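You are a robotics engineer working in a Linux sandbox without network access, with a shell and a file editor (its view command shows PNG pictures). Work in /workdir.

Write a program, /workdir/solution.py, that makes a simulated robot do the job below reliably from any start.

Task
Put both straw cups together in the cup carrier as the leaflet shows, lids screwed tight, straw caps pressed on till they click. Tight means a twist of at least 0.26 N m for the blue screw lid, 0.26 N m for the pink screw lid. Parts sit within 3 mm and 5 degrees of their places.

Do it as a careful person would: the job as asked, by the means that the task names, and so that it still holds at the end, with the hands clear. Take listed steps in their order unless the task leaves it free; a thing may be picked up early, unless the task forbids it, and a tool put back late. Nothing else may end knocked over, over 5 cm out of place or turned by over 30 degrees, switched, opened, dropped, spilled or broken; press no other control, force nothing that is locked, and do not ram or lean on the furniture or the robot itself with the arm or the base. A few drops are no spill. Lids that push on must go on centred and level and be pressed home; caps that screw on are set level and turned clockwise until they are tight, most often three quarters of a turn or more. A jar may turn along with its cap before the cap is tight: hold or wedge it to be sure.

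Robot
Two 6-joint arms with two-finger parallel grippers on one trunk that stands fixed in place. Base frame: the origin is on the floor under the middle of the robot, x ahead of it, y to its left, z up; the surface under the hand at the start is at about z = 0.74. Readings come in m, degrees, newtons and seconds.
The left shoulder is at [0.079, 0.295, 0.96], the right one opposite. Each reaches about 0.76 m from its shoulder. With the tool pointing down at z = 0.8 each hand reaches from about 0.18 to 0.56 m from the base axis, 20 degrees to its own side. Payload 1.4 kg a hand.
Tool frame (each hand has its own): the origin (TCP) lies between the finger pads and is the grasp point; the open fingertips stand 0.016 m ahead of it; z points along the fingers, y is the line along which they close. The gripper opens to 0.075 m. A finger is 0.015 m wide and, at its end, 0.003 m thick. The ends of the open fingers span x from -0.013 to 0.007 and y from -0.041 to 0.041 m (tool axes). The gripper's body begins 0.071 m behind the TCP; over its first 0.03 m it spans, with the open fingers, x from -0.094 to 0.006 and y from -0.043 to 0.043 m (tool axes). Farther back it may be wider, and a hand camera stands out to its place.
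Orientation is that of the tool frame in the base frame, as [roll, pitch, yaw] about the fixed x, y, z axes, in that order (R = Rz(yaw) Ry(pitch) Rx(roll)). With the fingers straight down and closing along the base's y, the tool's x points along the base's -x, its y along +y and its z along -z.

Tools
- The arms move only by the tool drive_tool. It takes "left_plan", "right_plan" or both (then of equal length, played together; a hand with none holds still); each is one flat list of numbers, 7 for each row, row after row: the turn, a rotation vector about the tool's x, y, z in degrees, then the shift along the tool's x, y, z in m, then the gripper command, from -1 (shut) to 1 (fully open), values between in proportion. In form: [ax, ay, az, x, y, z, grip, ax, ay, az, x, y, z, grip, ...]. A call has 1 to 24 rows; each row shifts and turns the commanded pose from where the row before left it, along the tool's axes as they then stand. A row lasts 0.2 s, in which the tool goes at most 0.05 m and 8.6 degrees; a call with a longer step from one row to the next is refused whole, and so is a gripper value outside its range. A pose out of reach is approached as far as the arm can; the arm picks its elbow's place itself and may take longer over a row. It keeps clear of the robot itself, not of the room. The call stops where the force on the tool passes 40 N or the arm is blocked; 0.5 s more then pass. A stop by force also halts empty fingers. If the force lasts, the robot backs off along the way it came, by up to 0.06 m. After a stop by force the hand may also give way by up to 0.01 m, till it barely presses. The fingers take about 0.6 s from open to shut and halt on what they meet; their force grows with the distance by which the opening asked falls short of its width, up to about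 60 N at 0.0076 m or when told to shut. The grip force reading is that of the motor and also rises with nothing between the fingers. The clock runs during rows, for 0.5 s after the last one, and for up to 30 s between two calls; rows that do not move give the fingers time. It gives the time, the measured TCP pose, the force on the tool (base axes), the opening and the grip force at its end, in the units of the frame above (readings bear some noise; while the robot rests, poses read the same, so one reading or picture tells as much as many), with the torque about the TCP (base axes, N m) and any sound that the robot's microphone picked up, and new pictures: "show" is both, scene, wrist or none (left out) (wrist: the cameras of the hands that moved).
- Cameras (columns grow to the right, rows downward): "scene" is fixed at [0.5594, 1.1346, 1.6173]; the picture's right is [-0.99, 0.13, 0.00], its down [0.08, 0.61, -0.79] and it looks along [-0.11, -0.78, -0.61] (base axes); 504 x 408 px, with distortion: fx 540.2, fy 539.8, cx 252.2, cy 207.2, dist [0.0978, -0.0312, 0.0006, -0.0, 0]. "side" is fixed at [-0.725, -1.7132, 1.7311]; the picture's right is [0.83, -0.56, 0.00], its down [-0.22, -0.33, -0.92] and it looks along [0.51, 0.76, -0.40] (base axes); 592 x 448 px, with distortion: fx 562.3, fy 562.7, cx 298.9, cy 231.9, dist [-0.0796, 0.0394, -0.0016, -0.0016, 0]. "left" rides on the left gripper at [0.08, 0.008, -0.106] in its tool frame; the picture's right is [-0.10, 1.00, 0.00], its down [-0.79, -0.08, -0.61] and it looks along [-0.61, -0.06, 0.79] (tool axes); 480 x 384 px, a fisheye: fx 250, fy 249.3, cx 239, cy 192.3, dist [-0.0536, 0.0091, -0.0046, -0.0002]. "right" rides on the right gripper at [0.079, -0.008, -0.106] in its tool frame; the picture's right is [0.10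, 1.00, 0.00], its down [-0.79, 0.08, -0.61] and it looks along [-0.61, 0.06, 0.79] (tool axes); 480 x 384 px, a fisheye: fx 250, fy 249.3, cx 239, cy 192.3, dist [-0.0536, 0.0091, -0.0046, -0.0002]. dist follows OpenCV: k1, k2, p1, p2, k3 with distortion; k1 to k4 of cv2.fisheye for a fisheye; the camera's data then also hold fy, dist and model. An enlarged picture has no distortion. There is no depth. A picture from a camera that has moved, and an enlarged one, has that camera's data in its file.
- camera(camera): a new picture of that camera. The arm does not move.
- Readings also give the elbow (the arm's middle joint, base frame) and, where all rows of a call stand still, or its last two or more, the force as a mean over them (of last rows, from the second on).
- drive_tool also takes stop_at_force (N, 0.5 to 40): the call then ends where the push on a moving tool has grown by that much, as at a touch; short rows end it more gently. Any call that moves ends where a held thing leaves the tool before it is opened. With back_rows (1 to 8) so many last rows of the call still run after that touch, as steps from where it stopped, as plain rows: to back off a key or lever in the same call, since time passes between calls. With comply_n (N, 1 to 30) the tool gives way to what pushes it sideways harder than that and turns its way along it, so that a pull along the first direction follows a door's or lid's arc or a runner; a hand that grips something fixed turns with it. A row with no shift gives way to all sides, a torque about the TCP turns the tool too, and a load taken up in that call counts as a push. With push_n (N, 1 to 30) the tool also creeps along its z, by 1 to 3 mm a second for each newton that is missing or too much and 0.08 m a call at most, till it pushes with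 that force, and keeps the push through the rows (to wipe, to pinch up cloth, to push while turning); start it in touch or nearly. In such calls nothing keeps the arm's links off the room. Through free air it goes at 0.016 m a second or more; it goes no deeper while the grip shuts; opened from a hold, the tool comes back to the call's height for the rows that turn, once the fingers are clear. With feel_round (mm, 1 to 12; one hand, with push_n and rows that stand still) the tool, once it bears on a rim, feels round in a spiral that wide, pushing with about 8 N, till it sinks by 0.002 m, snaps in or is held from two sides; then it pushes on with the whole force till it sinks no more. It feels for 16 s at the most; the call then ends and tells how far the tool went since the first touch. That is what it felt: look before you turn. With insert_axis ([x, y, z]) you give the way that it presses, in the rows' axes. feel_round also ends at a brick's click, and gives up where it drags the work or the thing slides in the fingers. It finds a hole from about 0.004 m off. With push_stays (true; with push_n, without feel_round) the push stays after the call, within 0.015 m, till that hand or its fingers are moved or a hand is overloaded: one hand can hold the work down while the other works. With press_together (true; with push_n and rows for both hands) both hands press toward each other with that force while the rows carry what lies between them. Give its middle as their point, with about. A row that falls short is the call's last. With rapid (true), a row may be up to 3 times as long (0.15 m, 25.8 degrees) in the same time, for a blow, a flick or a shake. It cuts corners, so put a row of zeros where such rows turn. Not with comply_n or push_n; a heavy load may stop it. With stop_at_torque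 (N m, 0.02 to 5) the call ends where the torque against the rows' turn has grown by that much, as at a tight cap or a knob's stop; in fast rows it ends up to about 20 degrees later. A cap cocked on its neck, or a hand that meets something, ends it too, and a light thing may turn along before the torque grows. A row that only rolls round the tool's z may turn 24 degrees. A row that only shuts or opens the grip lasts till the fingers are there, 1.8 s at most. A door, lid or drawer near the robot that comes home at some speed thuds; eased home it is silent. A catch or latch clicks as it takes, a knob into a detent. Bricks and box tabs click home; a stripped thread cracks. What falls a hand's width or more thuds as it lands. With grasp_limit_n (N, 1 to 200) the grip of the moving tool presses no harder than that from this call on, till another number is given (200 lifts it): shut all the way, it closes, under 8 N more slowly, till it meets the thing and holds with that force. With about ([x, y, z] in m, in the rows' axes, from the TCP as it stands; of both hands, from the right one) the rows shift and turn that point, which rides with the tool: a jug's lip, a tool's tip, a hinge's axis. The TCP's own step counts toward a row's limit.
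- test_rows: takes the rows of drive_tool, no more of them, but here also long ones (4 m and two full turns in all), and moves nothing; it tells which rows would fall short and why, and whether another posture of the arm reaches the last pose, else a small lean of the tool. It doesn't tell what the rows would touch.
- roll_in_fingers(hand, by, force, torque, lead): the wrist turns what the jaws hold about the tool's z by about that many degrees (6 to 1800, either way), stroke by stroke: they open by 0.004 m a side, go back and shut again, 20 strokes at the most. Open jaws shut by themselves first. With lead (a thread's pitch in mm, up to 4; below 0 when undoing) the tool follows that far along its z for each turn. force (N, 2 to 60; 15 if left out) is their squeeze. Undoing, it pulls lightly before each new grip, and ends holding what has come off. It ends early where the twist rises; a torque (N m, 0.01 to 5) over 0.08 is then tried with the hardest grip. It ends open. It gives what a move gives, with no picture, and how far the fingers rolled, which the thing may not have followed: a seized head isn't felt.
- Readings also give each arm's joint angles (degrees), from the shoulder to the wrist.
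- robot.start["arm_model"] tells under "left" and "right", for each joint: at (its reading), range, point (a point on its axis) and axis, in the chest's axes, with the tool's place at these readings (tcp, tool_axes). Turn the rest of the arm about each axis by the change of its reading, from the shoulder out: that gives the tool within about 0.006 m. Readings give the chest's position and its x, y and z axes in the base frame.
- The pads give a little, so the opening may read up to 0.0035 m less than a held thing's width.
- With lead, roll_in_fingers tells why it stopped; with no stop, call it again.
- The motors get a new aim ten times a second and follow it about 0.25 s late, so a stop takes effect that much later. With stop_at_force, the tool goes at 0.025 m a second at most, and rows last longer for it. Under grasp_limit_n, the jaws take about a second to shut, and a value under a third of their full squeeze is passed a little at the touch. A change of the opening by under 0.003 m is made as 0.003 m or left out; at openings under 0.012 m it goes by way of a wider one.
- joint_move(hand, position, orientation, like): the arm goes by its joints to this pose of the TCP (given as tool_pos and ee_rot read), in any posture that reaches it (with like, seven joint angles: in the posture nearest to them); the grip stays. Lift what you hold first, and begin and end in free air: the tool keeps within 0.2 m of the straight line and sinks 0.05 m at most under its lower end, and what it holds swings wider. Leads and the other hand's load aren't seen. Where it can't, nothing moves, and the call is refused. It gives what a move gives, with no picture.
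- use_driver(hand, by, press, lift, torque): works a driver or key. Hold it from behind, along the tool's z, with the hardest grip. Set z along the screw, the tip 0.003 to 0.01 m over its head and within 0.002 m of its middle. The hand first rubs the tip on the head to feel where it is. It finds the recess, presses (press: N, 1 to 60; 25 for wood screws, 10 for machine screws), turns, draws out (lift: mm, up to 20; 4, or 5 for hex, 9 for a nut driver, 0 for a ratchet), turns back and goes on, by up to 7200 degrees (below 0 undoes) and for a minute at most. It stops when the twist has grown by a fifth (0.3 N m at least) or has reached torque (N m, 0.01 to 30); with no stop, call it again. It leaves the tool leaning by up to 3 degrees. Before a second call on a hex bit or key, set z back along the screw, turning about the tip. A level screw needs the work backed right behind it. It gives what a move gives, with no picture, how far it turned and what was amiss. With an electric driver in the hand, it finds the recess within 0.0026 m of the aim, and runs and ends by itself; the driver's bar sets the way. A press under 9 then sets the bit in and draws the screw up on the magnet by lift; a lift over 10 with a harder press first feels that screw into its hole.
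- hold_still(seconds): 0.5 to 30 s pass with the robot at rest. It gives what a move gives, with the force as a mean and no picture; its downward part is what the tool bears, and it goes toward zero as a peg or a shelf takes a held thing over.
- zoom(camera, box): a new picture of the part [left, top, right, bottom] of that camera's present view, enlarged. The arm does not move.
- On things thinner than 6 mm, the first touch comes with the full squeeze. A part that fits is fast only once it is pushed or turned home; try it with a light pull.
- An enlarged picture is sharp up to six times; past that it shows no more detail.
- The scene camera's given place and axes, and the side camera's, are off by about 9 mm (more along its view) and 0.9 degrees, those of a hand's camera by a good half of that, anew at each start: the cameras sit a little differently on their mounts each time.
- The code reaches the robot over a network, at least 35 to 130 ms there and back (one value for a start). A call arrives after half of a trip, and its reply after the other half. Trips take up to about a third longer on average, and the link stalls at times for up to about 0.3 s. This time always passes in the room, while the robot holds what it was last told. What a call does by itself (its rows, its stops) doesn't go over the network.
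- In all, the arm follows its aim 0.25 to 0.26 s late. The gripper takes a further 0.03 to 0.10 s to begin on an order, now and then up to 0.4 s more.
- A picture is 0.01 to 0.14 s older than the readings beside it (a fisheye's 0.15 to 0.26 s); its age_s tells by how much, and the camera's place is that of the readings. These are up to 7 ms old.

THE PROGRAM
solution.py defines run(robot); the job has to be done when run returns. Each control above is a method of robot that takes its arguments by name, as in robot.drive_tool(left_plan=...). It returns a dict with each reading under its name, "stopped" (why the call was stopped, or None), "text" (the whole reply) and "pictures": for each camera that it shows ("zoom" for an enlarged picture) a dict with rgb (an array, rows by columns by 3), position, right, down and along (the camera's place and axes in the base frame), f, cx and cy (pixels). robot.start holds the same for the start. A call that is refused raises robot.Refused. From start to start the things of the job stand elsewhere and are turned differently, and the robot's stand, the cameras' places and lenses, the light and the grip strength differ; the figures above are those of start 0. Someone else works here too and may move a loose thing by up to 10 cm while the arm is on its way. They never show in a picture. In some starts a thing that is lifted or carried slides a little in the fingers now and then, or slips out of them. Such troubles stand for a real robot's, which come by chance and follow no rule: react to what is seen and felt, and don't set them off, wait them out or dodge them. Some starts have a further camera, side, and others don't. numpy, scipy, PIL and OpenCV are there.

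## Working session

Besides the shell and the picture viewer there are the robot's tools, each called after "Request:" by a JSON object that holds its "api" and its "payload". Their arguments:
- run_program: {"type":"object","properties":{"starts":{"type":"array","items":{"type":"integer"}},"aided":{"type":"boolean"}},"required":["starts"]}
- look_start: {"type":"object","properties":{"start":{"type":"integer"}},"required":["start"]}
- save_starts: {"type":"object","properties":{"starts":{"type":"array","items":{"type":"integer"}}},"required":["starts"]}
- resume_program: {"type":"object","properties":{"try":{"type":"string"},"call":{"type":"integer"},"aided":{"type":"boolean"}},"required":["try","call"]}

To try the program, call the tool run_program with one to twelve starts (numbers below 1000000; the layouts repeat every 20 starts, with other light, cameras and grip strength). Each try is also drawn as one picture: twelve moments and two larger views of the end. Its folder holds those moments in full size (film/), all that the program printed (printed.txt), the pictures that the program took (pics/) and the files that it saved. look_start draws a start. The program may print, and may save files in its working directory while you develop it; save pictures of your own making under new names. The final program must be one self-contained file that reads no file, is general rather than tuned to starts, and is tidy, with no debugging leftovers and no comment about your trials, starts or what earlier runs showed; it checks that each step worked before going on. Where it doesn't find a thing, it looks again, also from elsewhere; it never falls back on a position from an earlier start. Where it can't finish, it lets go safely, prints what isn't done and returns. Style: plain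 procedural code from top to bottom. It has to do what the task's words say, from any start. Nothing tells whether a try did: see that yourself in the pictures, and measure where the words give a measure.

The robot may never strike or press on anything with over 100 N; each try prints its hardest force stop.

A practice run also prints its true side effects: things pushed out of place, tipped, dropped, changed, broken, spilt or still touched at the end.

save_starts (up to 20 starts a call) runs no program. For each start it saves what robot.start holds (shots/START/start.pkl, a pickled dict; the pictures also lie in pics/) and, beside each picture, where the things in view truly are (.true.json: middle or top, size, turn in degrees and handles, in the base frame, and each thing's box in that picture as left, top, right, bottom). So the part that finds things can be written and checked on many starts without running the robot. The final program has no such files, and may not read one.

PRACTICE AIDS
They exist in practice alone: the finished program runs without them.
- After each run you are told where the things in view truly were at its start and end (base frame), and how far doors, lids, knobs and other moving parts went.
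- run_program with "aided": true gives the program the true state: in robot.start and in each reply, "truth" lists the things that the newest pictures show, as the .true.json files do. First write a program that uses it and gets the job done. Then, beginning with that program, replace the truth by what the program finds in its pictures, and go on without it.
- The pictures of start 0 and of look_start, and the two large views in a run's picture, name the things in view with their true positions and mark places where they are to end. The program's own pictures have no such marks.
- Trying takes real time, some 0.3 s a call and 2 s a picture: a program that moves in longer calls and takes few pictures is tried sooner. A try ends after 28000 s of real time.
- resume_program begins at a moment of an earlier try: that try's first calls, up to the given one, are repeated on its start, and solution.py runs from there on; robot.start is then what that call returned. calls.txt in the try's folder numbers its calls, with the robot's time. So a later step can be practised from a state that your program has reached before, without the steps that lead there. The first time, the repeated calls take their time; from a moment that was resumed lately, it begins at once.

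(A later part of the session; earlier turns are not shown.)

```bash
cd /workdir; cat src/c_motion.py src/d_look.py
```

```text
# ---------------------------------------------------------------- room for the arms

ROBOT_PLATE = (np.array([-0.2, -0.5, 0.8]), np.array([0.175, 0.5, 0.895]))
BODY = np.array([(x, y, -86, 18) for x in (-77, -44, -11) for y in (-36, -12, 12, 36)]
                + [(-44, 0, z, 33) for z in (-115, -145)]
                + [(15, 0, -114, 14), (45, 0, -114, 12), (87, 0, -116, 23)]) / 1000
FINGER = np.array([(x, thick / 2, z, thick / 2)
                   for z, thick in ((14, 3), (7, 4), (0, 5), (-8, 7), (-16, 9), (-26, 15), (-38, 22), (-54, 28))
                   for x in np.linspace(7 - thick / 2, 0.87 * z - 18 + thick / 2, 4)]) / 1000


def placed(spheres, pose):
    return np.c_[spheres[:, :3] @ pose[1].T + pose[0], spheres[:, 3]]


def arm_spheres(hand, q, gap):
    """Spheres (x, y, z, radius) that fill the arm, and those that fill its fingers."""
    points, axes, tool = chain(hand, q)
    links = np.vstack([np.linspace(points[2], points[3], 6), points[4], points[4] + 0.05 * axes[4]])
    finger = FINGER + [0, gap / 2, 0, 0]
    return (np.vstack([np.c_[links, np.full(len(links), 0.036)], placed(BODY, tool)]),
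            placed(np.vstack([finger, finger * [1, -1, 1, 1]]), tool))


def part_spheres(kind):
    spheres = []
    for radius, low, high in solids(kind):
        for z in np.linspace(low, high, 2 + int((high - low) / 0.015)):
            turns = np.linspace(0, 2 * np.pi, 12 if radius > 0.01 else 3, endpoint=False)
            spheres += [(radius * np.cos(turn), radius * np.sin(turn), z, 0) for turn in turns]
    return np.array(spheres)


def obstacles(hand, leave_out=()):
    """All that a hand may hit, as rounded boxes: middles, axes, half sizes, radii, and the other arm."""
    boxes = [("robot", np.mean(ROBOT_PLATE, 0), np.eye(3), np.diff(ROBOT_PLATE, axis=0)[0] / 2, 0)]
    for name, thing in things.items():
        if name not in leave_out and not thing.get("held"):
            p, R = thing["pose"]
            for solid in solids(thing["kind"]):
                radius, low, high = (solid[0], solid[1] * UP, solid[2] * UP) if len(solid) == 3 else (0, *solid)
                boxes.append((name, p + R @ (low + high) / 2, R, (high - low) / 2, radius))
    world = dict(zip(("names", "middle", "axes", "half", "radius"), map(np.array, zip(*boxes))))
    other = other_hand(hand)
    world["arm"] = arm_spheres(other, joints_for(other, true_pose(other)), arms[other]["gap"])
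    return world


def distances(spheres, world):
    """The distance of the spheres from each of the boxes."""
    beyond = np.maximum(abs((spheres[:, :3] - world["middle"][:, None]) @ world["axes"]) - world["half"][:, None], 0)
    across = np.maximum(np.hypot(beyond[..., 0], beyond[..., 1]) - world["radius"][:, None], 0)
    return (np.hypot(across, beyond[..., 2]) - spheres[:, 3]).min(1)


def clearance(hand, q, gap, world, touching=None, load=None):
    """How far the arm and its load keep from everything; the fingers may be at the things in touching."""
    body, fingers = arm_spheres(hand, q, gap)
    if load is not None:
        fingers = np.vstack([fingers, placed(load, tool_at(hand, q))])
    gaps = [distances(body, world).min(), (body[:, 2] - body[:, 3]).min() - TABLE]
    if touching is None:
        gaps += [distances(fingers, world).min(), (fingers[:, 2] - fingers[:, 3]).min() - TABLE]
    else:
        gaps.append(distances(fingers, world)[~np.isin(world["names"], touching)].min())
    own, other = np.vstack([body, fingers[::3]]), np.vstack([world["arm"][0], world["arm"][1][::3]])
    return min(*gaps, (cdist(own[:, :3], other[:, :3]) - own[:, 3:] - other[:, 3]).min())


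def raised(hand, q, lift):
    """The joints for the tool so much higher, tipped outward as far as the reach needs."""
    p, R = tool_at(hand, q)
    for tip in range(0, 60, 6):
        higher = joints_for(hand, (p + lift * UP, rot(-np.radians(tip) * about("z", q[0])[:, 1]) @ R))
        if joint_room(higher) > min(3, joint_room(q) - 0.1):
            return higher
    return q


def dense(corners, degrees=2.5):
    path = [corners[0]]
    for a, b in zip(corners, corners[1:]):
        path += list(np.linspace(a, b, 2 + int(abs(b - a).max() / degrees))[1:])


def route(hand, goal):
    """A path of joint angles to a pose, over whatever stands between."""
    start, end, gap = joints_for(hand, true_pose(hand)), joints_for(hand, goal), arms[hand]["gap"]
    world, held = obstacles(hand), held_by(hand)
    load = placed(part_spheres(things[held]["kind"]), things[held]["in_hand"]) if held else None
    ends = [(tool_at(hand, q)[0], clearance(hand, q, gap, world, load=load) - 0.003) for q in (start, end)]
    lifts = (0, 0.04, 0.08, 0.13, 0.19)
    best, best_margin = None, -0.015
    for first, second in sorted(((a, b) for a in lifts for b in lifts), key=sum):
        path, margin = dense([start, raised(hand, start, first), raised(hand, end, second), end]), 1
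        for q in path:
            wanted = min(0.03, *(room + 0.25 * np.linalg.norm((tool_at(hand, q)[0] - p)[:2]) for p, room in ends))
            margin = min(margin, clearance(hand, q, gap, world, load=load) - wanted)
            if margin <= best_margin:
                break
        else:
            best, best_margin = path, margin
            if margin >= 0:
                break
    if best is None:
        raise Trouble(f"no free way for the {hand} hand")
    return best


# ---------------------------------------------------------------- moving
# Each joint is a spring with friction. Its command is set ahead of the wanted angle by the lag
# that friction causes, and by the deflection that gives a wanted force.

STIFFNESS = np.radians([80, 80, 80, 10, 10, 10])
FRICTION = np.array([0.3, 0.89, 0.51, 0.45, 0.44, 0.43])
FRICTION_ONSET = np.array([0.15, 0.05, 0.07, 0.11, 0.11, 0.08])
SAG = np.array([0, -0.24, 0, -0.07, 0, 0])
WIDE_OPEN = 0.075
PARKED = np.array([40.0, -5, 100, 70, 0, 0])


def other_hand(hand):
    return HANDS[1 - HANDS.index(hand)]


def held_by(hand):
    return next((name for name, thing in things.items() if thing.get("held") == hand), None)


def joints_read(reply, hand):
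    turn = Rotation.from_euler("xyz", reply[hand + "_ee_rot"], degrees=True)
    return joints_for(hand, (np.array(reply[hand + "_tool_pos"]), turn.as_matrix()))


def note(reply):
    for hand, arm in arms.items():
        q = joints_read(reply, hand)
        arm.update(q=q, travel=arm["travel"] + abs(q - arm["q"]), gap=reply[hand + "_finger_gap"],
                   force=np.array(reply[hand + "_ft_force"]), torque=np.array(reply[hand + "_torque"]))


def send(robot, aims, still=1, **options):
    """Command each hand through its list of joint angles. Returns the replies' texts."""
    plans, count, text = {}, max(map(len, aims.values())) + still, ""
    for hand, path in aims.items():
        arm, rows = arms[hand], []
        for aim in path:
            step = twist_between(tool_at(hand, arm["aim"]), tool_at(hand, aim))
            pose = tool_at(hand, arm["aim"])
            parts = 1 + int(max(np.degrees(np.linalg.norm(step[:3])) / 8.5, np.linalg.norm(step[3:]) / 0.049))
            for _ in range(parts):
                rows.append([*np.degrees(step[:3] @ pose[1]) / parts, *step[3:] @ pose[1] / parts, arm["grip"]])
                pose = twisted(pose, step / parts)
            arm["aim"] = aim
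        plans[hand], count = rows, max(count, len(rows) + still)
    for hand, rows in plans.items():
        rows += [[0] * 6 + [arms[hand]["grip"]]] * (count - len(rows))
    for i in range(0, count, 24):
        reply = robot.drive_tool(**{hand + "_plan": np.ravel(rows[i:i + 24]).tolist() for hand, rows in plans.items()},
                                 **options)
        note(reply)
        text += reply["text"]
        if reply["stopped"]:
            for hand in aims:
                arms[hand].update(aim=arms[hand]["q"] + SAG, lag=np.zeros(6))
            raise Trouble(reply["stopped"])
    return text


def paced(hand, path, speed):
    """Points on a path of joint angles, one for each row, with a gentle start and end."""
    poses = [tool_at(hand, q) for q in path]
    steps = np.array([twist_between(a, b) for a, b in zip(poses, poses[1:])])
    rows = np.maximum(np.degrees(np.linalg.norm(steps[:, :3], axis=1)) / 7.5, np.linalg.norm(steps[:, 3:], axis=1) / speed / 0.2)
    along = np.r_[0, np.cumsum(rows + 1e-9)]
    count = int(along[-1] + 2.3) if along[-1] > 0.5 else 1
    pace = np.cumsum(np.minimum(1, 0.4 * np.minimum(np.arange(1, count + 1), np.arange(count, 0, -1))))
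    return np.array([np.interp(pace / pace[-1] * along[-1], along, column) for column in np.transpose(path)]).T


def follow(robot, paths, speed=0.22, still=1, **options):
    """Move freely along paths of joint angles, which are meant as those of an arm without errors."""
    aims, starts = {}, {}
    for hand, path in paths.items():
        arm, aims[hand] = arms[hand], []
        starts[hand] = before = arm["q"]
        for point in paced(hand, path, speed):
            q = true_joints(hand, tool_at(hand, point))
            arm["lag"] = arm["lag"] + (np.sign(q - before) * FRICTION - arm["lag"]) * (1 - np.exp(-abs(q - before) / FRICTION_ONSET))
            aims[hand].append(np.clip(q + arm["lag"] + SAG, JOINT_LOW, JOINT_HIGH))
            before = q
    return send(robot, aims, still, **options), starts


def settle_lag(hand, start):
    """After a free move, bring the believed command into line with where the arm has got to."""
    arm = arms[hand]
    trust = np.exp(-abs(arm["q"] - start) / 1.5)
    seen = np.clip(arm["aim"] - arm["q"] - SAG, -1.2 * FRICTION, 1.2 * FRICTION)
    arm["lag"] = trust * seen + (1 - trust) * arm["lag"]
    arm["aim"] = arm["q"] + arm["lag"] + SAG


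def line(hand, goal):
    start = true_pose(hand)
    twist = twist_between(start, goal)
    count = 2 + int(np.linalg.norm(twist[3:]) / 0.01 + np.linalg.norm(twist[:3]) / 0.05)
    path = [joints_for(hand, twisted(start, share * twist)) for share in np.linspace(0, 1, count)]
    if min(map(joint_room, path[1:])) < -1:
        raise Trouble(f"out of the {hand} hand's reach")
    return path


def move_freely(robot, paths, speed=0.22, still=1):
    _, starts = follow(robot, paths, speed, still)
    for hand, start in starts.items():
        settle_lag(hand, start)


def move(robot, hand, goal, speed=0.1, still=1):
    """Move straight to a pose through free air."""
    move_freely(robot, {hand: line(hand, goal)}, speed, still)


def travel(robot, hand, goal):
    """Go to a pose over the things on the table."""
    move_freely(robot, {hand: route(hand, goal)}, still=2)


def park(robot, hand):
    parked = tool_at(hand, PARKED * [SIDE[hand], 1, 1, 1, 1, 1])
    if np.linalg.norm(true_pose(hand)[0] - parked[0]) > 0.04:
        travel(robot, hand, parked)


def set_gap(robot, hand, gap, rows=3):
    arms[hand]["grip"] = float(np.clip(2 * gap / WIDE_OPEN - 1, -1, 1))
    send(robot, {hand: []}, rows)


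def shut(robot, hand, force):
    arms[hand]["grip"] = -1.0
    send(robot, {hand: []}, 5, grasp_limit_n=force)


def aim_for(hand, pose, force=0, torque=(0, 0, 0)):
    """The command that makes the tool, resting at a pose, push down with a force and exert a torque."""
    q = true_joints(hand, pose)
    lever = PINCH * pose[1][:, 2]
    push = -force * UP if np.isscalar(force) else np.array(force)
    return q + SAG + jacobian(hand, q).T @ np.r_[torque + np.cross(lever, push), push] / STIFFNESS


# ---------------------------------------------------------------- keeping the map up to date

def doubt_of(turn, shift, axes=np.eye(3)):
    """A covariance from spreads in degrees about, and millimetres along, some axes."""
    spread = np.kron(np.eye(2), axes) * np.r_[np.radians(turn), np.array(shift) / 1000]
    return spread @ spread.T


def upright(thing):
    return thing["pose"][1][2, 2] > 0.7


def freedom(thing, shift, turn=0.3):
    """The covariance of a thing that may have slid by so many millimetres on what bears it."""
    kind = thing["kind"]
    lean = 0.8 if kind == "straw" and upright(thing) else 0
    if kind in PROFILE and upright(thing):
        turn = 0
    return doubt_of([lean, lean, turn], [shift, shift, 0.4 if thing.get("on") else 0.05])


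def take_view(robot, hand, spots=()):
    """The hand camera's picture, with enlargements of spots given as (point, radius)."""
    arm = arms[hand]
    pictures = [robot.camera(camera=hand)["pictures"][hand]]
    camera = compose(true_pose(hand), arm["mount"])
    height, width = pictures[0]["rgb"].shape[:2]
    for point, radius in spots:
        u, v = pixels(pictures[0], camera, point)[0]
        half = np.clip(pictures[0]["f"] * radius / np.linalg.norm(point - camera[0]), 40, 110)
        box = [int(np.clip(value, 0, limit)) for value, limit in
               ((u - half, width), (v - half, height), (u + half, width), (v + half, height))]
        if min(box[2] - box[0], box[3] - box[1]) > 45:
            pictures.append(robot.zoom(camera=hand, box=box)["pictures"]["zoom"])
    return dict(hand=hand, posture=posture(hand, arm["q"]), read=tool_at(hand, arm["q"]), gap=arm["gap"], raw=pictures)


def made_ready(view):
    """A view with its pictures prepared and its tool pose as expected; also that pose's covariance."""
    hand = view["hand"]
    if "pictures" not in view:
        view.update(pictures=[prepare(picture, hand, view["gap"]) for picture in view["raw"]], mount=arms[hand]["mount"])
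    (twist,), doubt = errors_at([view["posture"]])
    view["tool"] = twisted(view["read"], twist)
    return doubt


def trial_items(view, names):
    """Copies of things to be fitted; a held one may have turned or slid between the fingers."""
    items = []
    for name in names:
        item = dict(things[name], name=name)
        if item.get("held") == view["hand"]:
            loose = item["loose"]
            item.update(pose=compose(view["tool"], item["in_hand"]), pivot=PINCH_HEIGHT[item["kind"]],
                        doubt=doubt_of(loose * np.array([0.4, 1.5, 0.4]), loose * np.array([1, 0.4, 1]), view["tool"][1]))
            along = np.outer(item["pose"][1][:, 2], item["pose"][1][:, 2])
            across = block_diag(np.eye(3) - along, np.eye(3))
            item["doubt"] = across @ item["doubt"] @ across
            if item["kind"] == "bumper":
                jaws = view["tool"][1][:, 1]
                item["squeeze"] = np.eye(3) - np.outer(jaws, jaws) * max(0, 1 - view["gap"] / WIDTH["bumper"])
        else:
            item.update(held=None, doubt=item["doubt"] + freedom(item, 0.3, 0.1))
        items.append(item)
    return items


def take_in(view):
    """Correct the map and the arm's errors from a view. Returns the names of things that are not where they were."""
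    missing, widest = [], 7
    for _ in range(3):
        doubt = made_ready(view)
        items = trial_items(view, [name for name in things if name not in missing])
        after = fit([view], doubt, items, widest)
        gone = [item["name"] for item in items if item["shown"][0] >= 24 and support(item) < 0.3]
        if not gone:
            break
        if sum(item["fitting"][0] for item in items) < 0.4 * sum(item["shown"][0] for item in items) and widest == 7:
            widest = 16
        else:
            missing += gone
    learn(view, np.linalg.inv(after[:6, :6]) - np.linalg.inv(doubt))
    view["seen"] = {}
    for i, item in enumerate(items, 1):
        thing = things[item["name"]]
        if item["shown"][0] >= 10 and support(item) >= 0.3:
            view["seen"][item["name"]] = item["fitting"][0]
            thing["pose"] = item["pose"]
            if item["held"]:
                thing.update(in_hand=compose(inverse(view["tool"]), item["pose"]), loose=1)
            else:
                thing["doubt"] = after[6 * i:6 * i + 6, 6 * i:6 * i + 6]
    view["items"] = items
    return missing


def look(robot, hand, *spots):
    view = take_view(robot, hand, spots)
    view["missing"] = take_in(view)
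    return view
```

```bash
cd /workdir; cat src/f_plan.py src/g_skills.py dev/hook.py dev/common.py dev/e4.py dev/mk.sh dev/load.py
```

```text
# ---------------------------------------------------------------- choosing grasps
# A part is pinched across its axis, a little ahead of the TCP. Tilt is the angle between the
# fingers and that axis, spin the turn about it.

PINCH = 0.009
PINCH_HEIGHT = {"bumper": 0.025, "cup": 0.066, "basket": 0.074, "lid": 0.012, "straw": 0.1245, "cap": 0.011}
WIDTH = {"bumper": 0.059, "cup": 0.052, "basket": 0.047, "lid": 0.058, "straw": 0.008, "cap": 0.018}
BUMPER_SQUEEZED = 0.051
GRIP_FORCE = {"cup": 30, "basket": 25, "lid": 30, "straw": 25, "cap": 25}
# How high a part's foot sits over that of the part it goes on, and how far above that it meets the opening.
SEAT = {"bumper": 0.004, "cup": 0.003, "basket": 0.0244, "lid": 0.082, "straw": -0.055, "cap": 0.115}
ENTRY = {"bumper": 0.0126, "cup": 0.029, "basket": 0.0696, "lid": 0.0215, "straw": 0.085, "cap": 0.015}
HOVER = {"bumper": 0.04, "cup": 0.06, "basket": 0.04, "lid": 0.05, "straw": 0.04, "cap": 0.04}


def axis_frame(pose):
    """A round part's pose with a spin that depends on its axis alone."""
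    p, R = pose
    if R[2, 2] > 0.7:
        return p, swing(UP, R[:, 2])
    return p, about("z", np.degrees(np.arctan2(R[1, 2], R[0, 2]))) @ about("y", angle(R[:, 2], UP))


def grasp_pose(pose, kind, tilt, spin):
    p, R = axis_frame(pose)
    tool = R @ about("z", spin) @ about("y", -tilt) @ FINGERS_DOWN
    return p + PINCH_HEIGHT[kind] * R[:, 2] - PINCH * tool[:, 2], tool


def opening(kind):
    return min(WIDE_OPEN, WIDTH[kind] + 0.028)


def stack_under(name):
    """The names of a thing and of all that bears it."""
    return [name] + stack_under(things[name]["on"]) if name else []


def strain(hand, poses, gap, world, touching):
    """What speaks against a hand's passing through some poses; infinite where it can't."""
    joints = [joints_for(hand, pose) for pose in poses]
    room = min(map(joint_room, joints))
    if room < 4:
        return np.inf
    free = 1000 * min(clearance(hand, q, gap, world, touching) for q in joints)
    if free < 4:
        return np.inf
    return max(0, 14 - room) ** 2 / 25 + max(0, 24 - free) ** 2 / 40 + (joints[0][4] / 45) ** 2 + (joints[0][5] / 100) ** 2


def best_spin(hand, kind, pose, tilt, lifts, gap, world, touching, watch):
    """The cheapest spin for gripping a part at a pose, and its cost; the camera should see the watched point."""
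    best = np.inf, 0
    others = [thing for name, thing in things.items() if name not in touching and not thing.get("held")]
    for spin in range(-180, 180, 15) if pose[1][2, 2] > 0.7 else (0, 180):
        tool = grasp_pose(pose, kind, tilt, spin)
        cost = strain(hand, [shifted(tool, lift * UP) for lift in lifts], gap, world, touching)
        if cost < best[0]:
            eye = compose(shifted(tool, lifts[1] * UP), arms[hand]["mount"])[0]
            best = min(best, (cost + 6 * hidden(watch[None], eye, others)[0], spin))
    return best


def plan_transfer(name, seat, base, start=None, hands=HANDS):
    """The cheapest way for one hand to take a part and set it at a seat on a base: a dict, or None."""
    part, best = things[name], None
    kind, start = part["kind"], start or part["pose"]
    entry = ENTRY[kind] if base else 0
    tilts = range(-20, 55, 5) if start[1][2, 2] > 0.7 else [*range(-70, -35, 5), *range(55, 140, 5)]
    for hand in hands:
        world = obstacles(hand, [name])
        for tilt in tilts:
            pick, spin = best_spin(hand, kind, start, tilt, (0, HOVER[kind], HOVER[kind] / 2), opening(kind), world,
                                   stack_under(name), start[0] + start[1][:, 2] * PINCH_HEIGHT[kind])
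            cost = pick + ((tilt - 12) / 22 if tilt in range(-20, 55) else (tilt - 75) / 40) ** 2
            if cost < (best["cost"] if best else np.inf):
                place, place_spin = best_spin(hand, kind, seat, tilt, (0, entry + 0.02, entry / 2), WIDTH[kind] + 0.014,
                                              world, [name] + stack_under(base), seat[0] + entry * UP)
                if cost + place < (best["cost"] if best else np.inf):
                    best = dict(hand=hand, tilt=tilt, spin=spin, place_spin=place_spin, cost=cost + place)
    return best


def seat_of(name, base):
    """The pose that a part has when it is home on its base."""
    kind, (p, R) = things[name]["kind"], things[base]["pose"]
    if kind == "bumper":
        across = POCKET[0] * (-1 if things[name]["colour"] == "blue" else 1)
        p = p + R @ [across / 1000, POCKET[1] / 1000, 0]
    R = swing(UP, R[:, 2])
    return p + SEAT[kind] * R[:, 2], R


# ---------------------------------------------------------------- picking and setting

def pinch_point(tool):
    return tool[0] + PINCH * tool[1][:, 2]


def point_on(thing, height):
    return thing["pose"][0] + height * thing["pose"][1][:, 2]


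def reach(robot, hand, goal, speed=0.1, within=0.001):
    """Move to a pose through free air, and again while the readings say that it was missed."""
    for _ in range(3):
        move(robot, hand, goal, speed)
        if np.linalg.norm(pinch_point(true_pose(hand)) - pinch_point(goal)) < within:
            break


def holding(hand, kind):
    return kind == "bumper" or abs(arms[hand]["gap"] - WIDTH[kind] + 0.001) < 0.005


def let_go(name):
    part = things[name]
    part["pose"] = axis_frame(compose(true_pose(part["held"]), part["in_hand"]))
    part["held"] = None
    part["doubt"] = freedom(part, 2, 6)


def pick(robot, name, plan):
    """Grip a part as planned and lift it clear."""
    part, hand = things[name], plan["hand"]
    kind = part["kind"]

    def grasp():
        return grasp_pose(part["pose"], kind, plan["tilt"], plan["spin"])

    park(robot, other_hand(hand))
    arms[hand]["grip"] = 2 * opening(kind) / WIDE_OPEN - 1
    travel(robot, hand, shifted(grasp(), HOVER[kind] * UP))
    spot = point_on(part, PINCH_HEIGHT[kind]), 0.05
    if name not in look(robot, hand, spot)["seen"]:
        raise Trouble(f"the {name} is not where it was")
    if np.linalg.norm((true_pose(hand)[0] - grasp()[0])[:2]) > 0.003:
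        move(robot, hand, shifted(grasp(), HOVER[kind] * UP))
    reach(robot, hand, shifted(grasp(), 0.003 * UP), within=0.003)
    if name not in look(robot, hand)["seen"]:
        raise Trouble(f"the {name} is not between the fingers")
    reach(robot, hand, grasp())
    if kind == "bumper":
        set_gap(robot, hand, BUMPER_SQUEEZED)
    else:
        shut(robot, hand, GRIP_FORCE[kind])
    trace("gripped", name, arms[hand]["gap"], 1000 * (true_pose(hand)[0] - grasp()[0]))
    if not holding(hand, kind):
        raise Trouble(f"the fingers missed the {name}")
    in_hand = compose(inverse(true_pose(hand)), part["pose"])
    centring = (in_hand[0] + PINCH_HEIGHT[kind] * in_hand[1][:, 2]) * [0, -1, 0]
    in_hand = compose((centring, np.eye(3)), in_hand)
    part.update(held=hand, in_hand=in_hand, loose=2, on=None)
    move(robot, hand, shifted(true_pose(hand), (0.045 if kind == "straw" else 0.03) * UP), 0.06)


def tool_for(name, pose, like):
    """The tool pose, turned much like another, that puts a held part at a pose."""
    p, R = things[name]["in_hand"]
    turned = swing(like[1] @ R[:, 2], pose[1][:, 2]) @ like[1]
    return pose[0] - turned @ p, turned


def part_offset(name, pose):
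    """Where a held part's foot is from a pose, and its lean against it."""
    p, R = compose(true_pose(things[name]["held"]), things[name]["in_hand"])
    return p - pose[0], angle(R[:, 2], pose[1][:, 2])


def align(robot, name, base, like, height):
    """Bring a held part to a height over its seat, looking at both until they line up."""
    part = things[name]
    hand, kind = part["held"], part["kind"]
    for _ in range(6):
        seat = seat_of(name, base)
        view = look(robot, hand, (seat[0] + ENTRY[kind] * UP, 0.5 * WIDTH[kind] + 0.018))
        if name not in view["seen"] or not holding(hand, kind):
            raise Trouble(f"the {name} is no longer in the fingers")
        over = shifted(seat_of(name, base), height * UP)
        miss, lean = part_offset(name, over)
        trace("align", name, 1000 * miss, round(lean, 1), "in hand", 1000 * part["in_hand"][0], view["missing"])
        if np.hypot(*miss[:2]) < 0.0008 and abs(miss[2]) < 0.002 and lean < 1.5:
            return
        if np.hypot(*miss[:2]) > 0.004 and miss[2] > 0.004:
            move(robot, hand, shifted(tool_for(name, over, like), miss[2] * UP))
        reach(robot, hand, tool_for(name, over, like), 0.05, 0.0007)


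def press(robot, hand, pose, force, rows=4, still=2, torque=(0, 0, 0)):
    """Change the push on something that holds the tool at a pose."""
    aims = np.linspace(arms[hand]["aim"], aim_for(hand, pose, force, torque), rows + 1)[1:]
    return send(robot, {hand: aims}, still)


def unload(robot, hand, rows=3):
    press(robot, hand, true_pose(hand), 0, rows, 1)
    arms[hand]["lag"] = np.clip(arms[hand]["aim"] - arms[hand]["q"] - SAG, -FRICTION, FRICTION)


def withdraw(robot, name, lift=0.035):
    """Open the fingers a little and take them up and away from a part."""
    hand = things[name]["held"]
    let_go(name)
    set_gap(robot, hand, WIDTH[things[name]["kind"]] + 0.014)
    move(robot, hand, shifted(true_pose(hand), lift * UP), 0.08)


import pickle,time,re,os
exec(open('/workdir/dev/common.py').read())
DEV=dict(n=0,t=0,log=[],truth=[],views=[],t0=time.time())
def trace(*a): print(f"[{DEV['n']} {DEV['t']:.0f}s]",*a)
class Spy:
    def __init__(s,robot): s.r=robot; s.start=robot.start; s.Refused=robot.Refused
    def __getattr__(s,name):
        def call(**kw):
            r=getattr(s.r,name)(**kw); DEV['n']+=1; DEV['t']=r.get('time_s',DEV['t'])
            if r.get('truth') and r.get('pictures'): DEV['truth']=r['truth']
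            first=r['text'].split('\n')
            extra=[l for l in first if not re.match(r'(time_s|left|right|chest|[\d.]+ times)',l) and l.strip()]
            if extra and name not in('camera','zoom'): trace('   TEXT',' | '.join(extra)[:300])
            DEV['log'].append((DEV['n'],name,{k:v for k,v in r.items() if k not in('pictures','truth')},{h:arms[h]['aim'].copy() for h in arms}))
            return r
        return call
def save_state(tag):
    trace('STATE',tag); pickle.dump(dict(things=things,arms=arms,errors=errors,n=DEV['n']),open(f'state_{DEV["n"]}.pkl','wb'))
def load_state(path):
    s=pickle.load(open(path,'rb')); things.update(s['things']); arms.update(s['arms']); errors.update(s['errors']); DEV['n']=s['n']
_take_in=take_in
def take_in(view):
    before={k:t['pose'] for k,t in things.items()}; expect=twisted(view['read'],errors_at([view['posture']])[0][0])
    state=pickle.dumps(dict(things=things,arms=arms,errors=errors))
    m=_take_in(view); cam=compose(view['tool'],view['mount'])
    ims=[draw(p,cam,view['items'],1 if i else 1.25) for i,p in enumerate(view['pictures'])]
    cv2.imwrite(f'look_{DEV["n"]:03d}.jpg',np.hstack([cv2.resize(i,(int(i.shape[1]*480/i.shape[0]),480)) for i in ims]))
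    if os.environ.get('KEEP','1')=='1':
        pickle.dump((state,{k:v for k,v in view.items() if k not in('pictures','items')},DEV['truth']),open(f'view_{DEV["n"]:03d}.pkl','wb'))
    d=twist_between(expect,view['tool'])
    trace('  look',view['hand'][0],'innov',np.r_[np.degrees(d[:3]),1000*d[3:]].round(1),' '.join(f"{i['name'].replace('blue ','b').replace('pink ','p').replace('basket ','bk')}:{i['shown'][0]}/{support(i):.1f}" for i in view['items'] if i['shown'][0]>=20),'MISSING %s'%m if m else '')
    return m
def truth(*names):
    for t in DEV['truth']:
        if any(n in t['name'] for n in names): trace('     truth',t['name'],t['centre'],t['foot_top_z'],'yaw',t['yaw'],'tilt',t['tilt'])
def aided_start(robot):
    init_arms(robot.start); things.update(from_truth(robot.start['truth']))
    for h in HANDS:
        raw=robot.start['pictures'][h]; trace('calib',calibrate_camera(h,[raw],.075))
        view=dict(hand=h,posture=posture(h,arms[h]['q']),read=tool_at(h,arms[h]['q']),gap=.075,raw=[raw])
        doubt=made_ready(view); items=trial_items(view,list(things)); after=fit([view],doubt,items,22)
        learn(view,np.linalg.inv(after[:6,:6])-np.linalg.inv(doubt)); take_in(view)
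def guarded(f):
    def run(robot):
        robot=Spy(robot)
        try: f(robot)
        finally:
            pickle.dump(DEV['log'],open('log.pkl','wb')); trace('real',round(time.time()-DEV['t0']))
    return run
np.set_printoptions(precision=2,suppress=True,linewidth=170,legacy='1.25')
def init_arms(r):
    errors.clear();things.clear()
    for h in HANDS:
        q=joints_read(r,h)
        arms[h]=dict(q=q,aim=q+SAG,lag=np.zeros(6),travel=np.zeros(6),mount=nominal_mount(h),balance=np.ones(3,np.float32),gap=.075,grip=1.)
def from_truth(truth):
    out={}
    for t in truth:
        n=t['name']; kind=n.split()[-1]; c=np.array(t['centre'])
        if kind not in (*PROFILE,'carrier','stand','leaflet'): continue
        col=n.split()[0] if n[:4] in COLOURS else 'wood' if kind=='stand' else 'white'
        R=about('z',t['yaw']); p=np.array([c[0],c[1],t['foot_top_z'][0]])
        if kind=='cap' and t['tilt']>45: R=R@about('y',-90); p=c-R[:,2]*.012
        if kind=='leaflet': p=p+R@[0,-.0965,0]; R=R@about('x',60)
        if kind=='stand': R=R
        name=f'{col} {kind}' if col in COLOURS else kind
        if kind=='basket': name='basket 2' if 'basket 1' in out else 'basket 1'
        out[name]=dict(kind=kind,colour=col,pose=(p,R),on='stand' if kind=='straw' else None)
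        out[name]['doubt']=freedom(out[name],.5,.5)
    if 'stand' not in out:
        for t in out.values(): t['on']=None
    return out
def draw(pic,camera,items,sc=2):
    im=cv2.resize(pic['rgb'][:,:,::-1],None,fx=sc,fy=sc,interpolation=cv2.INTER_CUBIC)
    for o in items:
        W=edges_of(o,camera[0])[0]; ok=~hidden(W,camera[0],items)&((W-camera[0])@camera[1][:,2]>.02)
        for u in pixels(pic,camera,W[ok]):
            if 0<=u[0]<pic['rgb'].shape[1]-1 and 0<=u[1]<pic['rgb'].shape[0]-1 and ('free' not in pic or pic['free'][int(u[1]+.5),int(u[0]+.5)]): cv2.circle(im,tuple(np.round(((u+.5)*sc-.5)*16).astype(int)),14,(0,255,255) if o.get('held') else (0,255,0),-1,cv2.LINE_AA,4)
    return im
def state(hand,name,seat,tag):
    m,lean=part_offset(name,seat); trace(tag,1000*m,round(lean,1),'F',arms[hand]['force'],'T',arms[hand]['torque'],'gap',arms[hand]['gap'])
def put(robot,name,base,forces):
    kind=things[name]['kind']
    plan=plan_transfer(name,seat_of(name,base),base,hands=['right']); trace(name,plan); hand=plan['hand']
    pick(robot,name,plan)
    like=grasp_pose(seat_of(name,base),kind,plan['tilt'],plan['place_spin'])
    travel(robot,hand,tool_for(name,shifted(seat_of(name,base),(ENTRY[kind]+.015)*UP),like))
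    align(robot,name,base,like,ENTRY[kind]+.004); truth(name.split()[0]+' '+kind if kind!='basket' else kind)
    save_state('aligned '+name)
    seat=seat_of(name,base)
    for h in (ENTRY[kind]-.006,0):
        follow(robot,{hand:line(hand,tool_for(name,shifted(seat,h*UP),like))},.04); state(hand,name,seat,f'down to {h:.3f}')
    for f in forces:
        press(robot,hand,true_pose(hand),f); state(hand,name,seat,f'press {f}')
    unload(robot,hand); state(hand,name,seat,'unloaded')
    look(robot,hand); truth(name.split()[0]+' '+kind if kind!='basket' else kind)
    things[name]['on']=base
    withdraw(robot,name); look(robot,hand,(seat[0]+.02*UP,.06)); truth(name.split()[0]+' '+kind if kind!='basket' else kind,'carrier')
    trace('final',1000*(things[name]['pose'][0]-seat[0])); save_state('placed '+name)
@guarded
def run(robot):
    aided_start(robot)
    put(robot,'pink bumper','carrier',(4,12))
    put(robot,'pink cup','pink bumper',(4,12))
    put(robot,'basket 2','pink cup',(4,))
#!/bin/bash
cd /workdir; cat src/*.py dev/hook.py $1 > solution.py; python3 -m py_compile solution.py
import sys,glob,pickle,json,time
sys.path.insert(0,'/workdir/dev')
for _f in sorted(glob.glob('/workdir/src/*.py')): exec(compile(open(_f).read(),_f,'exec'))
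from mont import mont
exec(open('/workdir/dev/common.py').read())
def truth_of(start):
    seen={}
    for f in glob.glob(f'/workdir/shots/{start%20}/pics/*.true.json'):
        for t in json.load(open(f))['things']: seen[(t['name'],tuple(t['centre']))]=t
    return from_truth([seen[k] for k in sorted(seen)])
```

```bash
cd /workdir; head -40 all.txt; ls runs; ls runs/008*; tail -60 runs/008*/printed.txt; cat runs/008*/calls.txt | head -70
```

```text
== 0 ['scene', 'right', 'left', 'side'] [0.3234, 0.2204, 0.9775] [0.2918, -0.4177, 1.0005] [0.0001, 0.0, 0.96] [0.5594 1.1346 1.6173] (408, 504, 3)
   blue bumper [0.427, 0.312, 0.756] [0.059, 0.059, 0.032] 15.0 0 [0.74, 0.772] {}
   blue cup [0.524, 0.31, 0.787] [0.052, 0.052, 0.094] -95.0 0 [0.74, 0.834] {}
   blue screw lid [0.594, 0.437, 0.755] [0.057, 0.057, 0.03] -153.0 0 [0.74, 0.77] {}
   blue straw [0.591, 0.023, 0.81] [0.014, 0.014, 0.13] 10.0 0 [0.745, 0.875] {}
   blue straw cap [0.314, 0.149, 0.749] [0.018, 0.018, 0.024] 17.0 89 [0.74, 0.758] {}
   cup carrier [0.38, -0.088, 0.748] [0.2, 0.098, 0.017] 172.0 0 [0.74, 0.757] {}
   fruit basket [0.548, -0.292, 0.779] [0.046, 0.046, 0.079] -79.0 0 [0.74, 0.819] {}
   fruit basket [0.603, 0.244, 0.779] [0.046, 0.046, 0.079] -90.0 0 [0.74, 0.819] {}
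   pink bumper [0.591, -0.183, 0.756] [0.059, 0.059, 0.032] -31.0 0 [0.74, 0.772] {}
   pink cup [0.488, 0.089, 0.787] [0.052, 0.052, 0.094] -71.0 0 [0.74, 0.834] {}
   pink screw lid [0.396, -0.393, 0.755] [0.057, 0.057, 0.03] -80.0 0 [0.74, 0.77] {}
   pink straw [0.601, -0.037, 0.81] [0.014, 0.014, 0.13] 10.0 0 [0.745, 0.875] {}
   pink straw cap [0.412, 0.016, 0.749] [0.018, 0.018, 0.024] -76.0 89 [0.74, 0.758] {}
   straw stand [0.596, -0.007, 0.76] [0.12, 0.06, 0.04] -80.0 0 [0.74, 0.78] {}
== 1 ['scene', 'right', 'left', 'side'] [0.3005, 0.151, 1.001] [0.3012, -0.1387, 0.9603] [-0.0001, -0.0001, 0.96] [ 0.7932 -0.6166  1.3911] (408, 504, 3)
   blue bumper [0.489, 0.303, 0.756] [0.059, 0.059, 0.032] 67.0 0 [0.74, 0.772] {}
   blue cup [0.38, 0.373, 0.787] [0.052, 0.052, 0.094] 87.0 0 [0.74, 0.834] {}
   blue screw lid [0.631, 0.143, 0.755] [0.057, 0.057, 0.03] -156.0 0 [0.74, 0.77] {}
   blue straw [0.599, 0.028, 0.81] [0.014, 0.014, 0.13] 9.0 0 [0.745, 0.875] {}
   blue straw cap [0.531, 0.44, 0.749] [0.018, 0.018, 0.024] 55.0 89 [0.74, 0.758] {}
   cup carrier [0.406, 0.04, 0.748] [0.2, 0.098, 0.017] -17.0 0 [0.74, 0.757] {}
   fruit basket [0.535, 0.192, 0.779] [0.046, 0.046, 0.079] 84.0 0 [0.74, 0.819] {}
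   fruit basket [0.606, -0.324, 0.779] [0.046, 0.046, 0.079] 139.0 0 [0.74, 0.819] {}
   pink bumper [0.607, -0.158, 0.756] [0.059, 0.059, 0.032] -136.0 0 [0.74, 0.772] {}
   pink cup [0.486, -0.137, 0.787] [0.052, 0.052, 0.094] 23.0 0 [0.74, 0.834] {}
   pink screw lid [0.294, -0.274, 0.755] [0.057, 0.057, 0.03] -70.0 0 [0.74, 0.77] {}
   pink straw [0.608, -0.032, 0.81] [0.014, 0.014, 0.13] 9.0 0 [0.745, 0.875] {}
   pink straw cap [0.446, -0.283, 0.749] [0.018, 0.018, 0.024] 45.0 89 [0.74, 0.758] {}
   straw stand [0.603, -0.002, 0.76] [0.12, 0.06, 0.04] -81.0 0 [0.74, 0.78] {}
== 2 ['scene', 'right', 'left', 'side'] [0.2745, 0.0232, 0.9598] [0.2184, -0.5025, 1.0105] [-0.0002, 0.0, 0.9598] [0.263  0.6485 1.3506] (408, 504, 3)
   blue bumper [0.259, -0.053, 0.756] [0.059, 0.059, 0.032] 142.0 0 [0.74, 0.772] {}
   blue cup [0.567, -0.008, 0.787] [0.052, 0.052, 0.094] -79.0 0 [0.74, 0.834] {}
   blue screw lid [0.412, 0.166, 0.755] [0.057, 0.057, 0.03] -122.0 0 [0.74, 0.77] {}
   blue straw [0.612, -0.106, 0.81] [0.014, 0.014, 0.13] 3.0 0 [0.745, 0.875] {}
   blue straw cap [0.601, 0.249, 0.749] [0.018, 0.018, 0.024] -159.0 89 [0.74, 0.758] {}
   cup carrier [0.424, -0.114, 0.748] [0.2, 0.098, 0.017] -2.0 0 [0.74, 0.757] {}
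   fruit basket [0.404, 0.004, 0.779] [0.046, 0.046, 0.079] -142.0 0 [0.74, 0.819] {}
   fruit basket [0.666, -0.36, 0.779] [0.046, 0.046, 0.079] -141.0 0 [0.74, 0.819] {}
   pink bumper [0.454, -0.239, 0.756] [0.059, 0.059, 0.032] -73.0 0 [0.74, 0.772] {}
002_start5
003_start5
004_start5
005_start0
005_start1
005_start2
006_start5
007_start5
008_start5
calls.txt
film
film.png
log.pkl
look_000.jpg
look_004.jpg
look_008.jpg
look_015.jpg
look_020.jpg
look_025.jpg
look_028.jpg
look_034.jpg
look_038.jpg
look_041.jpg
pics
printed.txt
solution.py
state_28.pkl
state_38.pkl
view_000.pkl
view_004.pkl
view_008.pkl
view_015.pkl
view_020.pkl
view_025.pkl
view_028.pkl
view_034.pkl
view_038.pkl
view_041.pkl
[0 0s] calib 1.0
[0 0s]   look l innov [-0. -0.  0. -0.  0. -0.] carrier:272/0.9 bbumper:146/0.8 bcup:175/0.8 pbumper:104/0.7 pcup:224/0.6 bk2:156/0.7 blid:99/0.7 bcap:42/1.0 plid:125/0.7 
[0 0s] calib 0.984375
[0 0s]   look r innov [0. 0. 0. 0. 0. 0.] carrier:294/1.0 bbumper:145/0.8 bcup:228/0.5 bk1:158/0.6 bstraw:85/0.8 pbumper:146/0.7 pcup:24/0.8 bk2:145/1.0 pstraw:75/0.4 blid:126/0.8 plid:128/0.6 pcap:41/0.7 stand:56/0.9 
[0 0s] pink bumper {'hand': 'right', 'tilt': 15, 'spin': -30, 'place_spin': 15, 'cost': 0.019305115838663737}
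[4 8s]   look r innov [ 0.9  0.1  0.2 -2.6  4.   0.6] pbumper:292/0.7 pcup:227/0.7 bk2:99/0.7 
[8 13s]   look r innov [-0.2 -0.1  0.   0.1 -0.6  0.2] pbumper:146/0.7 pcup:157/0.8 bk2:60/0.9 
[11 17s] gripped pink bumper 0.0509 [ 2.26 -0.71  2.15]
[15 23s]   look r innov [-0.3  0.1 -0.2  2.  -3.2 -0.4] carrier:399/0.9 bbumper:89/0.9 bk1:123/0.4 bstraw:22/0.7 pbumper:186/0.7 pcup:188/0.7 blid:38/1.0 pcap:35/0.9 stand:33/0.9 
[15 23s] align pink bumper [ 3.99 -0.91 12.81] 1.4 in hand [ 6.9   0.   33.78] []
[20 27s]   look r innov [-0.   0.2 -0.1 -0.2 -0.4 -1. ] carrier:386/0.9 bbumper:83/0.9 bk1:123/0.3 pbumper:232/0.6 pcup:172/0.7 blid:34/1.0 pcap:24/0.8 stand:31/0.9 
[20 27s] align pink bumper [ 0.7  -0.44 -1.1 ] 0.5 in hand [ 6.49  0.   33.81] []
[25 31s]   look r innov [-0.  -0.1 -0.   0.3 -0.2  0.2] carrier:392/0.9 bbumper:83/0.9 bk1:123/0.4 pbumper:218/0.6 pcup:172/0.7 blid:33/1.0 pcap:27/0.8 stand:32/0.8 
[25 31s] align pink bumper [2.67 0.51 1.78] 0.4 in hand [ 6.56 -0.05 33.89] []
[28 32s]   look r innov [-0.  -0.   0.1 -0.   0.6  0.1] carrier:386/0.9 bbumper:86/1.0 pbumper:232/0.6 pcup:172/0.7 blid:35/1.0 pcap:26/0.7 stand:31/0.8 MISSING ['basket 1']
[28 32s] align pink bumper [0.22 0.3  0.5 ] 0.1 in hand [ 6.61  0.01 33.76] ['basket 1']
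[28 32s]      truth pink bumper [0.455, -0.191, 0.777] [0.76, 0.794] yaw 58.0 tilt 2
[28 32s] STATE aligned pink bumper
[29 34s] down to 0.007 [-1.6  -0.17  4.93] 0.1 F [-0.6 -0.6  0.9] T [-0.01  0.07  0.02] gap 0.0509
[30 36s] down to 0.000 [-2.31 -1.11  0.09] 0.5 F [-4.4 -0.5  0.8] T [ 0.06  0.01 -0.02] gap 0.0509
[31 38s] press 4 [-2.63 -1.53 -0.4 ] 0.5 F [-1.1  0.9  2.9] T [-0.02  0.01  0.03] gap 0.0509
[32 39s] press 12 [-10.16  -3.15 -10.31] 2.0 F [1.  1.4 4.8] T [-0.09  0.02  0.  ] gap 0.0509
[33 41s] unloaded [-9.1  -3.27 -9.33] 1.7 F [ 1.3  0.  -0.6] T [-0.02 -0.01 -0.04] gap 0.0508
[34 41s]   look r innov [-0.  -0.   0.2  0.5  1.   0. ] carrier:260/0.8 bbumper:74/0.8 pcup:120/0.8 blid:24/1.0 MISSING ['basket 1', 'pink bumper']
[34 41s]      truth pink bumper [0.452, -0.192, 0.761] [0.745, 0.777] yaw 60.0 tilt 0
[38 49s]   look r innov [-0.   0.1 -0.  -0.5  0.1 -0.9] bbumper:115/0.8 bk1:123/0.4 pcup:197/0.7 blid:47/0.9 stand:36/0.9 MISSING ['carrier', 'pink bumper']
[38 49s]      truth cup carrier [0.444, -0.144, 0.776] [0.765, 0.787] yaw -90.0 tilt 2
[38 49s]      truth pink bumper [0.446, -0.194, 0.789] [0.771, 0.806] yaw 61.0 tilt 2
[38 49s] final [-8.57 -2.27 -9.33]
[38 49s] STATE placed pink bumper
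[38 49s] pink cup {'hand': 'right', 'tilt': 10, 'spin': 0, 'place_spin': 15, 'cost': 0.010669431495940492}
[41 53s]   look r innov [ 0.4  1.3  1.  -5.4 -0.7 -5. ] pstraw:73/0.0 bcap:42/0.6 MISSING ['carrier', 'blue straw', 'pink bumper', 'pink cup', 'pink cap', 'stand', 'pink straw']
[41 53s] real 213
Traceback (most recent call last):
  File "solution.py", line 1202, in run
    try: f(robot)
         ~^^^^^^^
  File "solution.py", line 1230, in run
    put(robot,'pink cup','pink bumper',(4,12))
    ~~~^^^^^^^^^^^^^^^^^^^^^^^^^^^^^^^^^^^^^^^
  File "solution.py", line 1211, in put
    pick(robot,name,plan)
    ~~~~^^^^^^^^^^^^^^^^^
  File "solution.py", line 1085, in pick
    raise Trouble(f"the {name} is not where it was")
<run_path>.Trouble: the pink cup is not where it was
1 5.2 s drive_tool
2 8.1 s drive_tool
3 8.4 s camera
4 8.6 s zoom
5 9.9 s drive_tool
6 11.6 s drive_tool
7 12.6 s drive_tool
8 12.7 s camera
9 13.9 s drive_tool
10 15.0 s drive_tool
11 17.2 s drive_tool
12 18.9 s drive_tool
13 22.7 s drive_tool
14 22.9 s camera
15 23.1 s zoom
16 24.3 s drive_tool
17 25.8 s drive_tool
18 26.9 s drive_tool
19 27.0 s camera
20 27.3 s zoom
21 28.6 s drive_tool
22 29.6 s drive_tool
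23 30.7 s drive_tool
24 30.8 s camera
25 31.0 s zoom
26 32.3 s drive_tool
27 32.4 s camera
28 32.6 s zoom
29 34.4 s drive_tool
30 35.6 s drive_tool
31 37.5 s drive_tool
32 39.3 s drive_tool
33 40.7 s drive_tool
34 40.9 s camera
35 47.1 s drive_tool
36 48.8 s drive_tool
37 48.9 s camera
38 49.1 s zoom
39 52.8 s drive_tool
40 52.9 s camera
41 53.0 s zoom
```

View /workdir/start0/pics/000_scene.png

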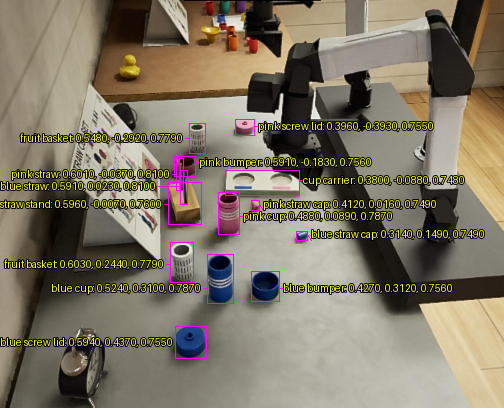

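```bash
cd /workdir; ls -la v | tail -40; nproc; free -g; cat dev/e5.py; python3 -c "
import json;d=json.load(open('/workdir/shots/5/pics/000_scene.true.json'));print(d.keys());print(d['things'][0])"
```

```text
total 12624
drwxr-xr-x  2 agent agent    4096 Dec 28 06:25 .
drwxr-xr-x 10 agent agent    4096 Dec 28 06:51 ..
-rw-r--r--  1 agent agent  165593 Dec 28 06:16 layouts.png
-rw-r--r--  1 agent agent 1962874 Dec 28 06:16 scenes0.png
-rw-r--r--  1 agent agent 2011089 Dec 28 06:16 scenes1.png
-rw-r--r--  1 agent agent 1954536 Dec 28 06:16 scenes2.png
-rw-r--r--  1 agent agent 1953292 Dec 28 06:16 scenes3.png
-rw-r--r--  1 agent agent 1470328 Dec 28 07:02 z.png
-rw-r--r--  1 agent agent 3388540 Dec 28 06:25 z2.png
2
               total        used        free      shared  buff/cache   available
Mem:               3           0           3           0           0           3
Swap:              0           0           0
@guarded
def run(robot):
    aided_start(robot); name='pink bumper'; base='carrier'; kind='bumper'; part=things[name]
    plan=plan_transfer(name,seat_of(name,base),base,hands=['right']); hand='right'
    grasp=lambda:grasp_pose(part["pose"], kind, plan["tilt"], plan["spin"])
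    park(robot,'left'); travel(robot,hand,shifted(grasp(),.04*UP)); look(robot,hand)
    reach(robot,hand,grasp(),within=.003); look(robot,hand); reach(robot,hand,grasp()); save_state('at grasp')
    ims=[]
    for g in (.062,.058,.055,.052,.046,.036):
        set_gap(robot,hand,g); trace(g,arms[hand]['gap'],DEV['log'][-1][2]['right_finger_force'])
        ims.append(robot.zoom(camera=hand,box=[160,70,320,230])['pictures']['zoom']['rgb'][:,:,::-1])
    cv2.imwrite('squash.jpg',np.vstack([np.hstack(ims[:3]),np.hstack(ims[3:])]))
dict_keys(['time_s', 'things'])
{'name': 'cup carrier', 'centre': [0.452, -0.14, 0.748], 'size': [0.2, 0.098, 0.017], 'yaw': -90.0, 'tilt': 0, 'foot_top_z': [0.74, 0.757], 'box': [210, 189, 283, 250]}
```

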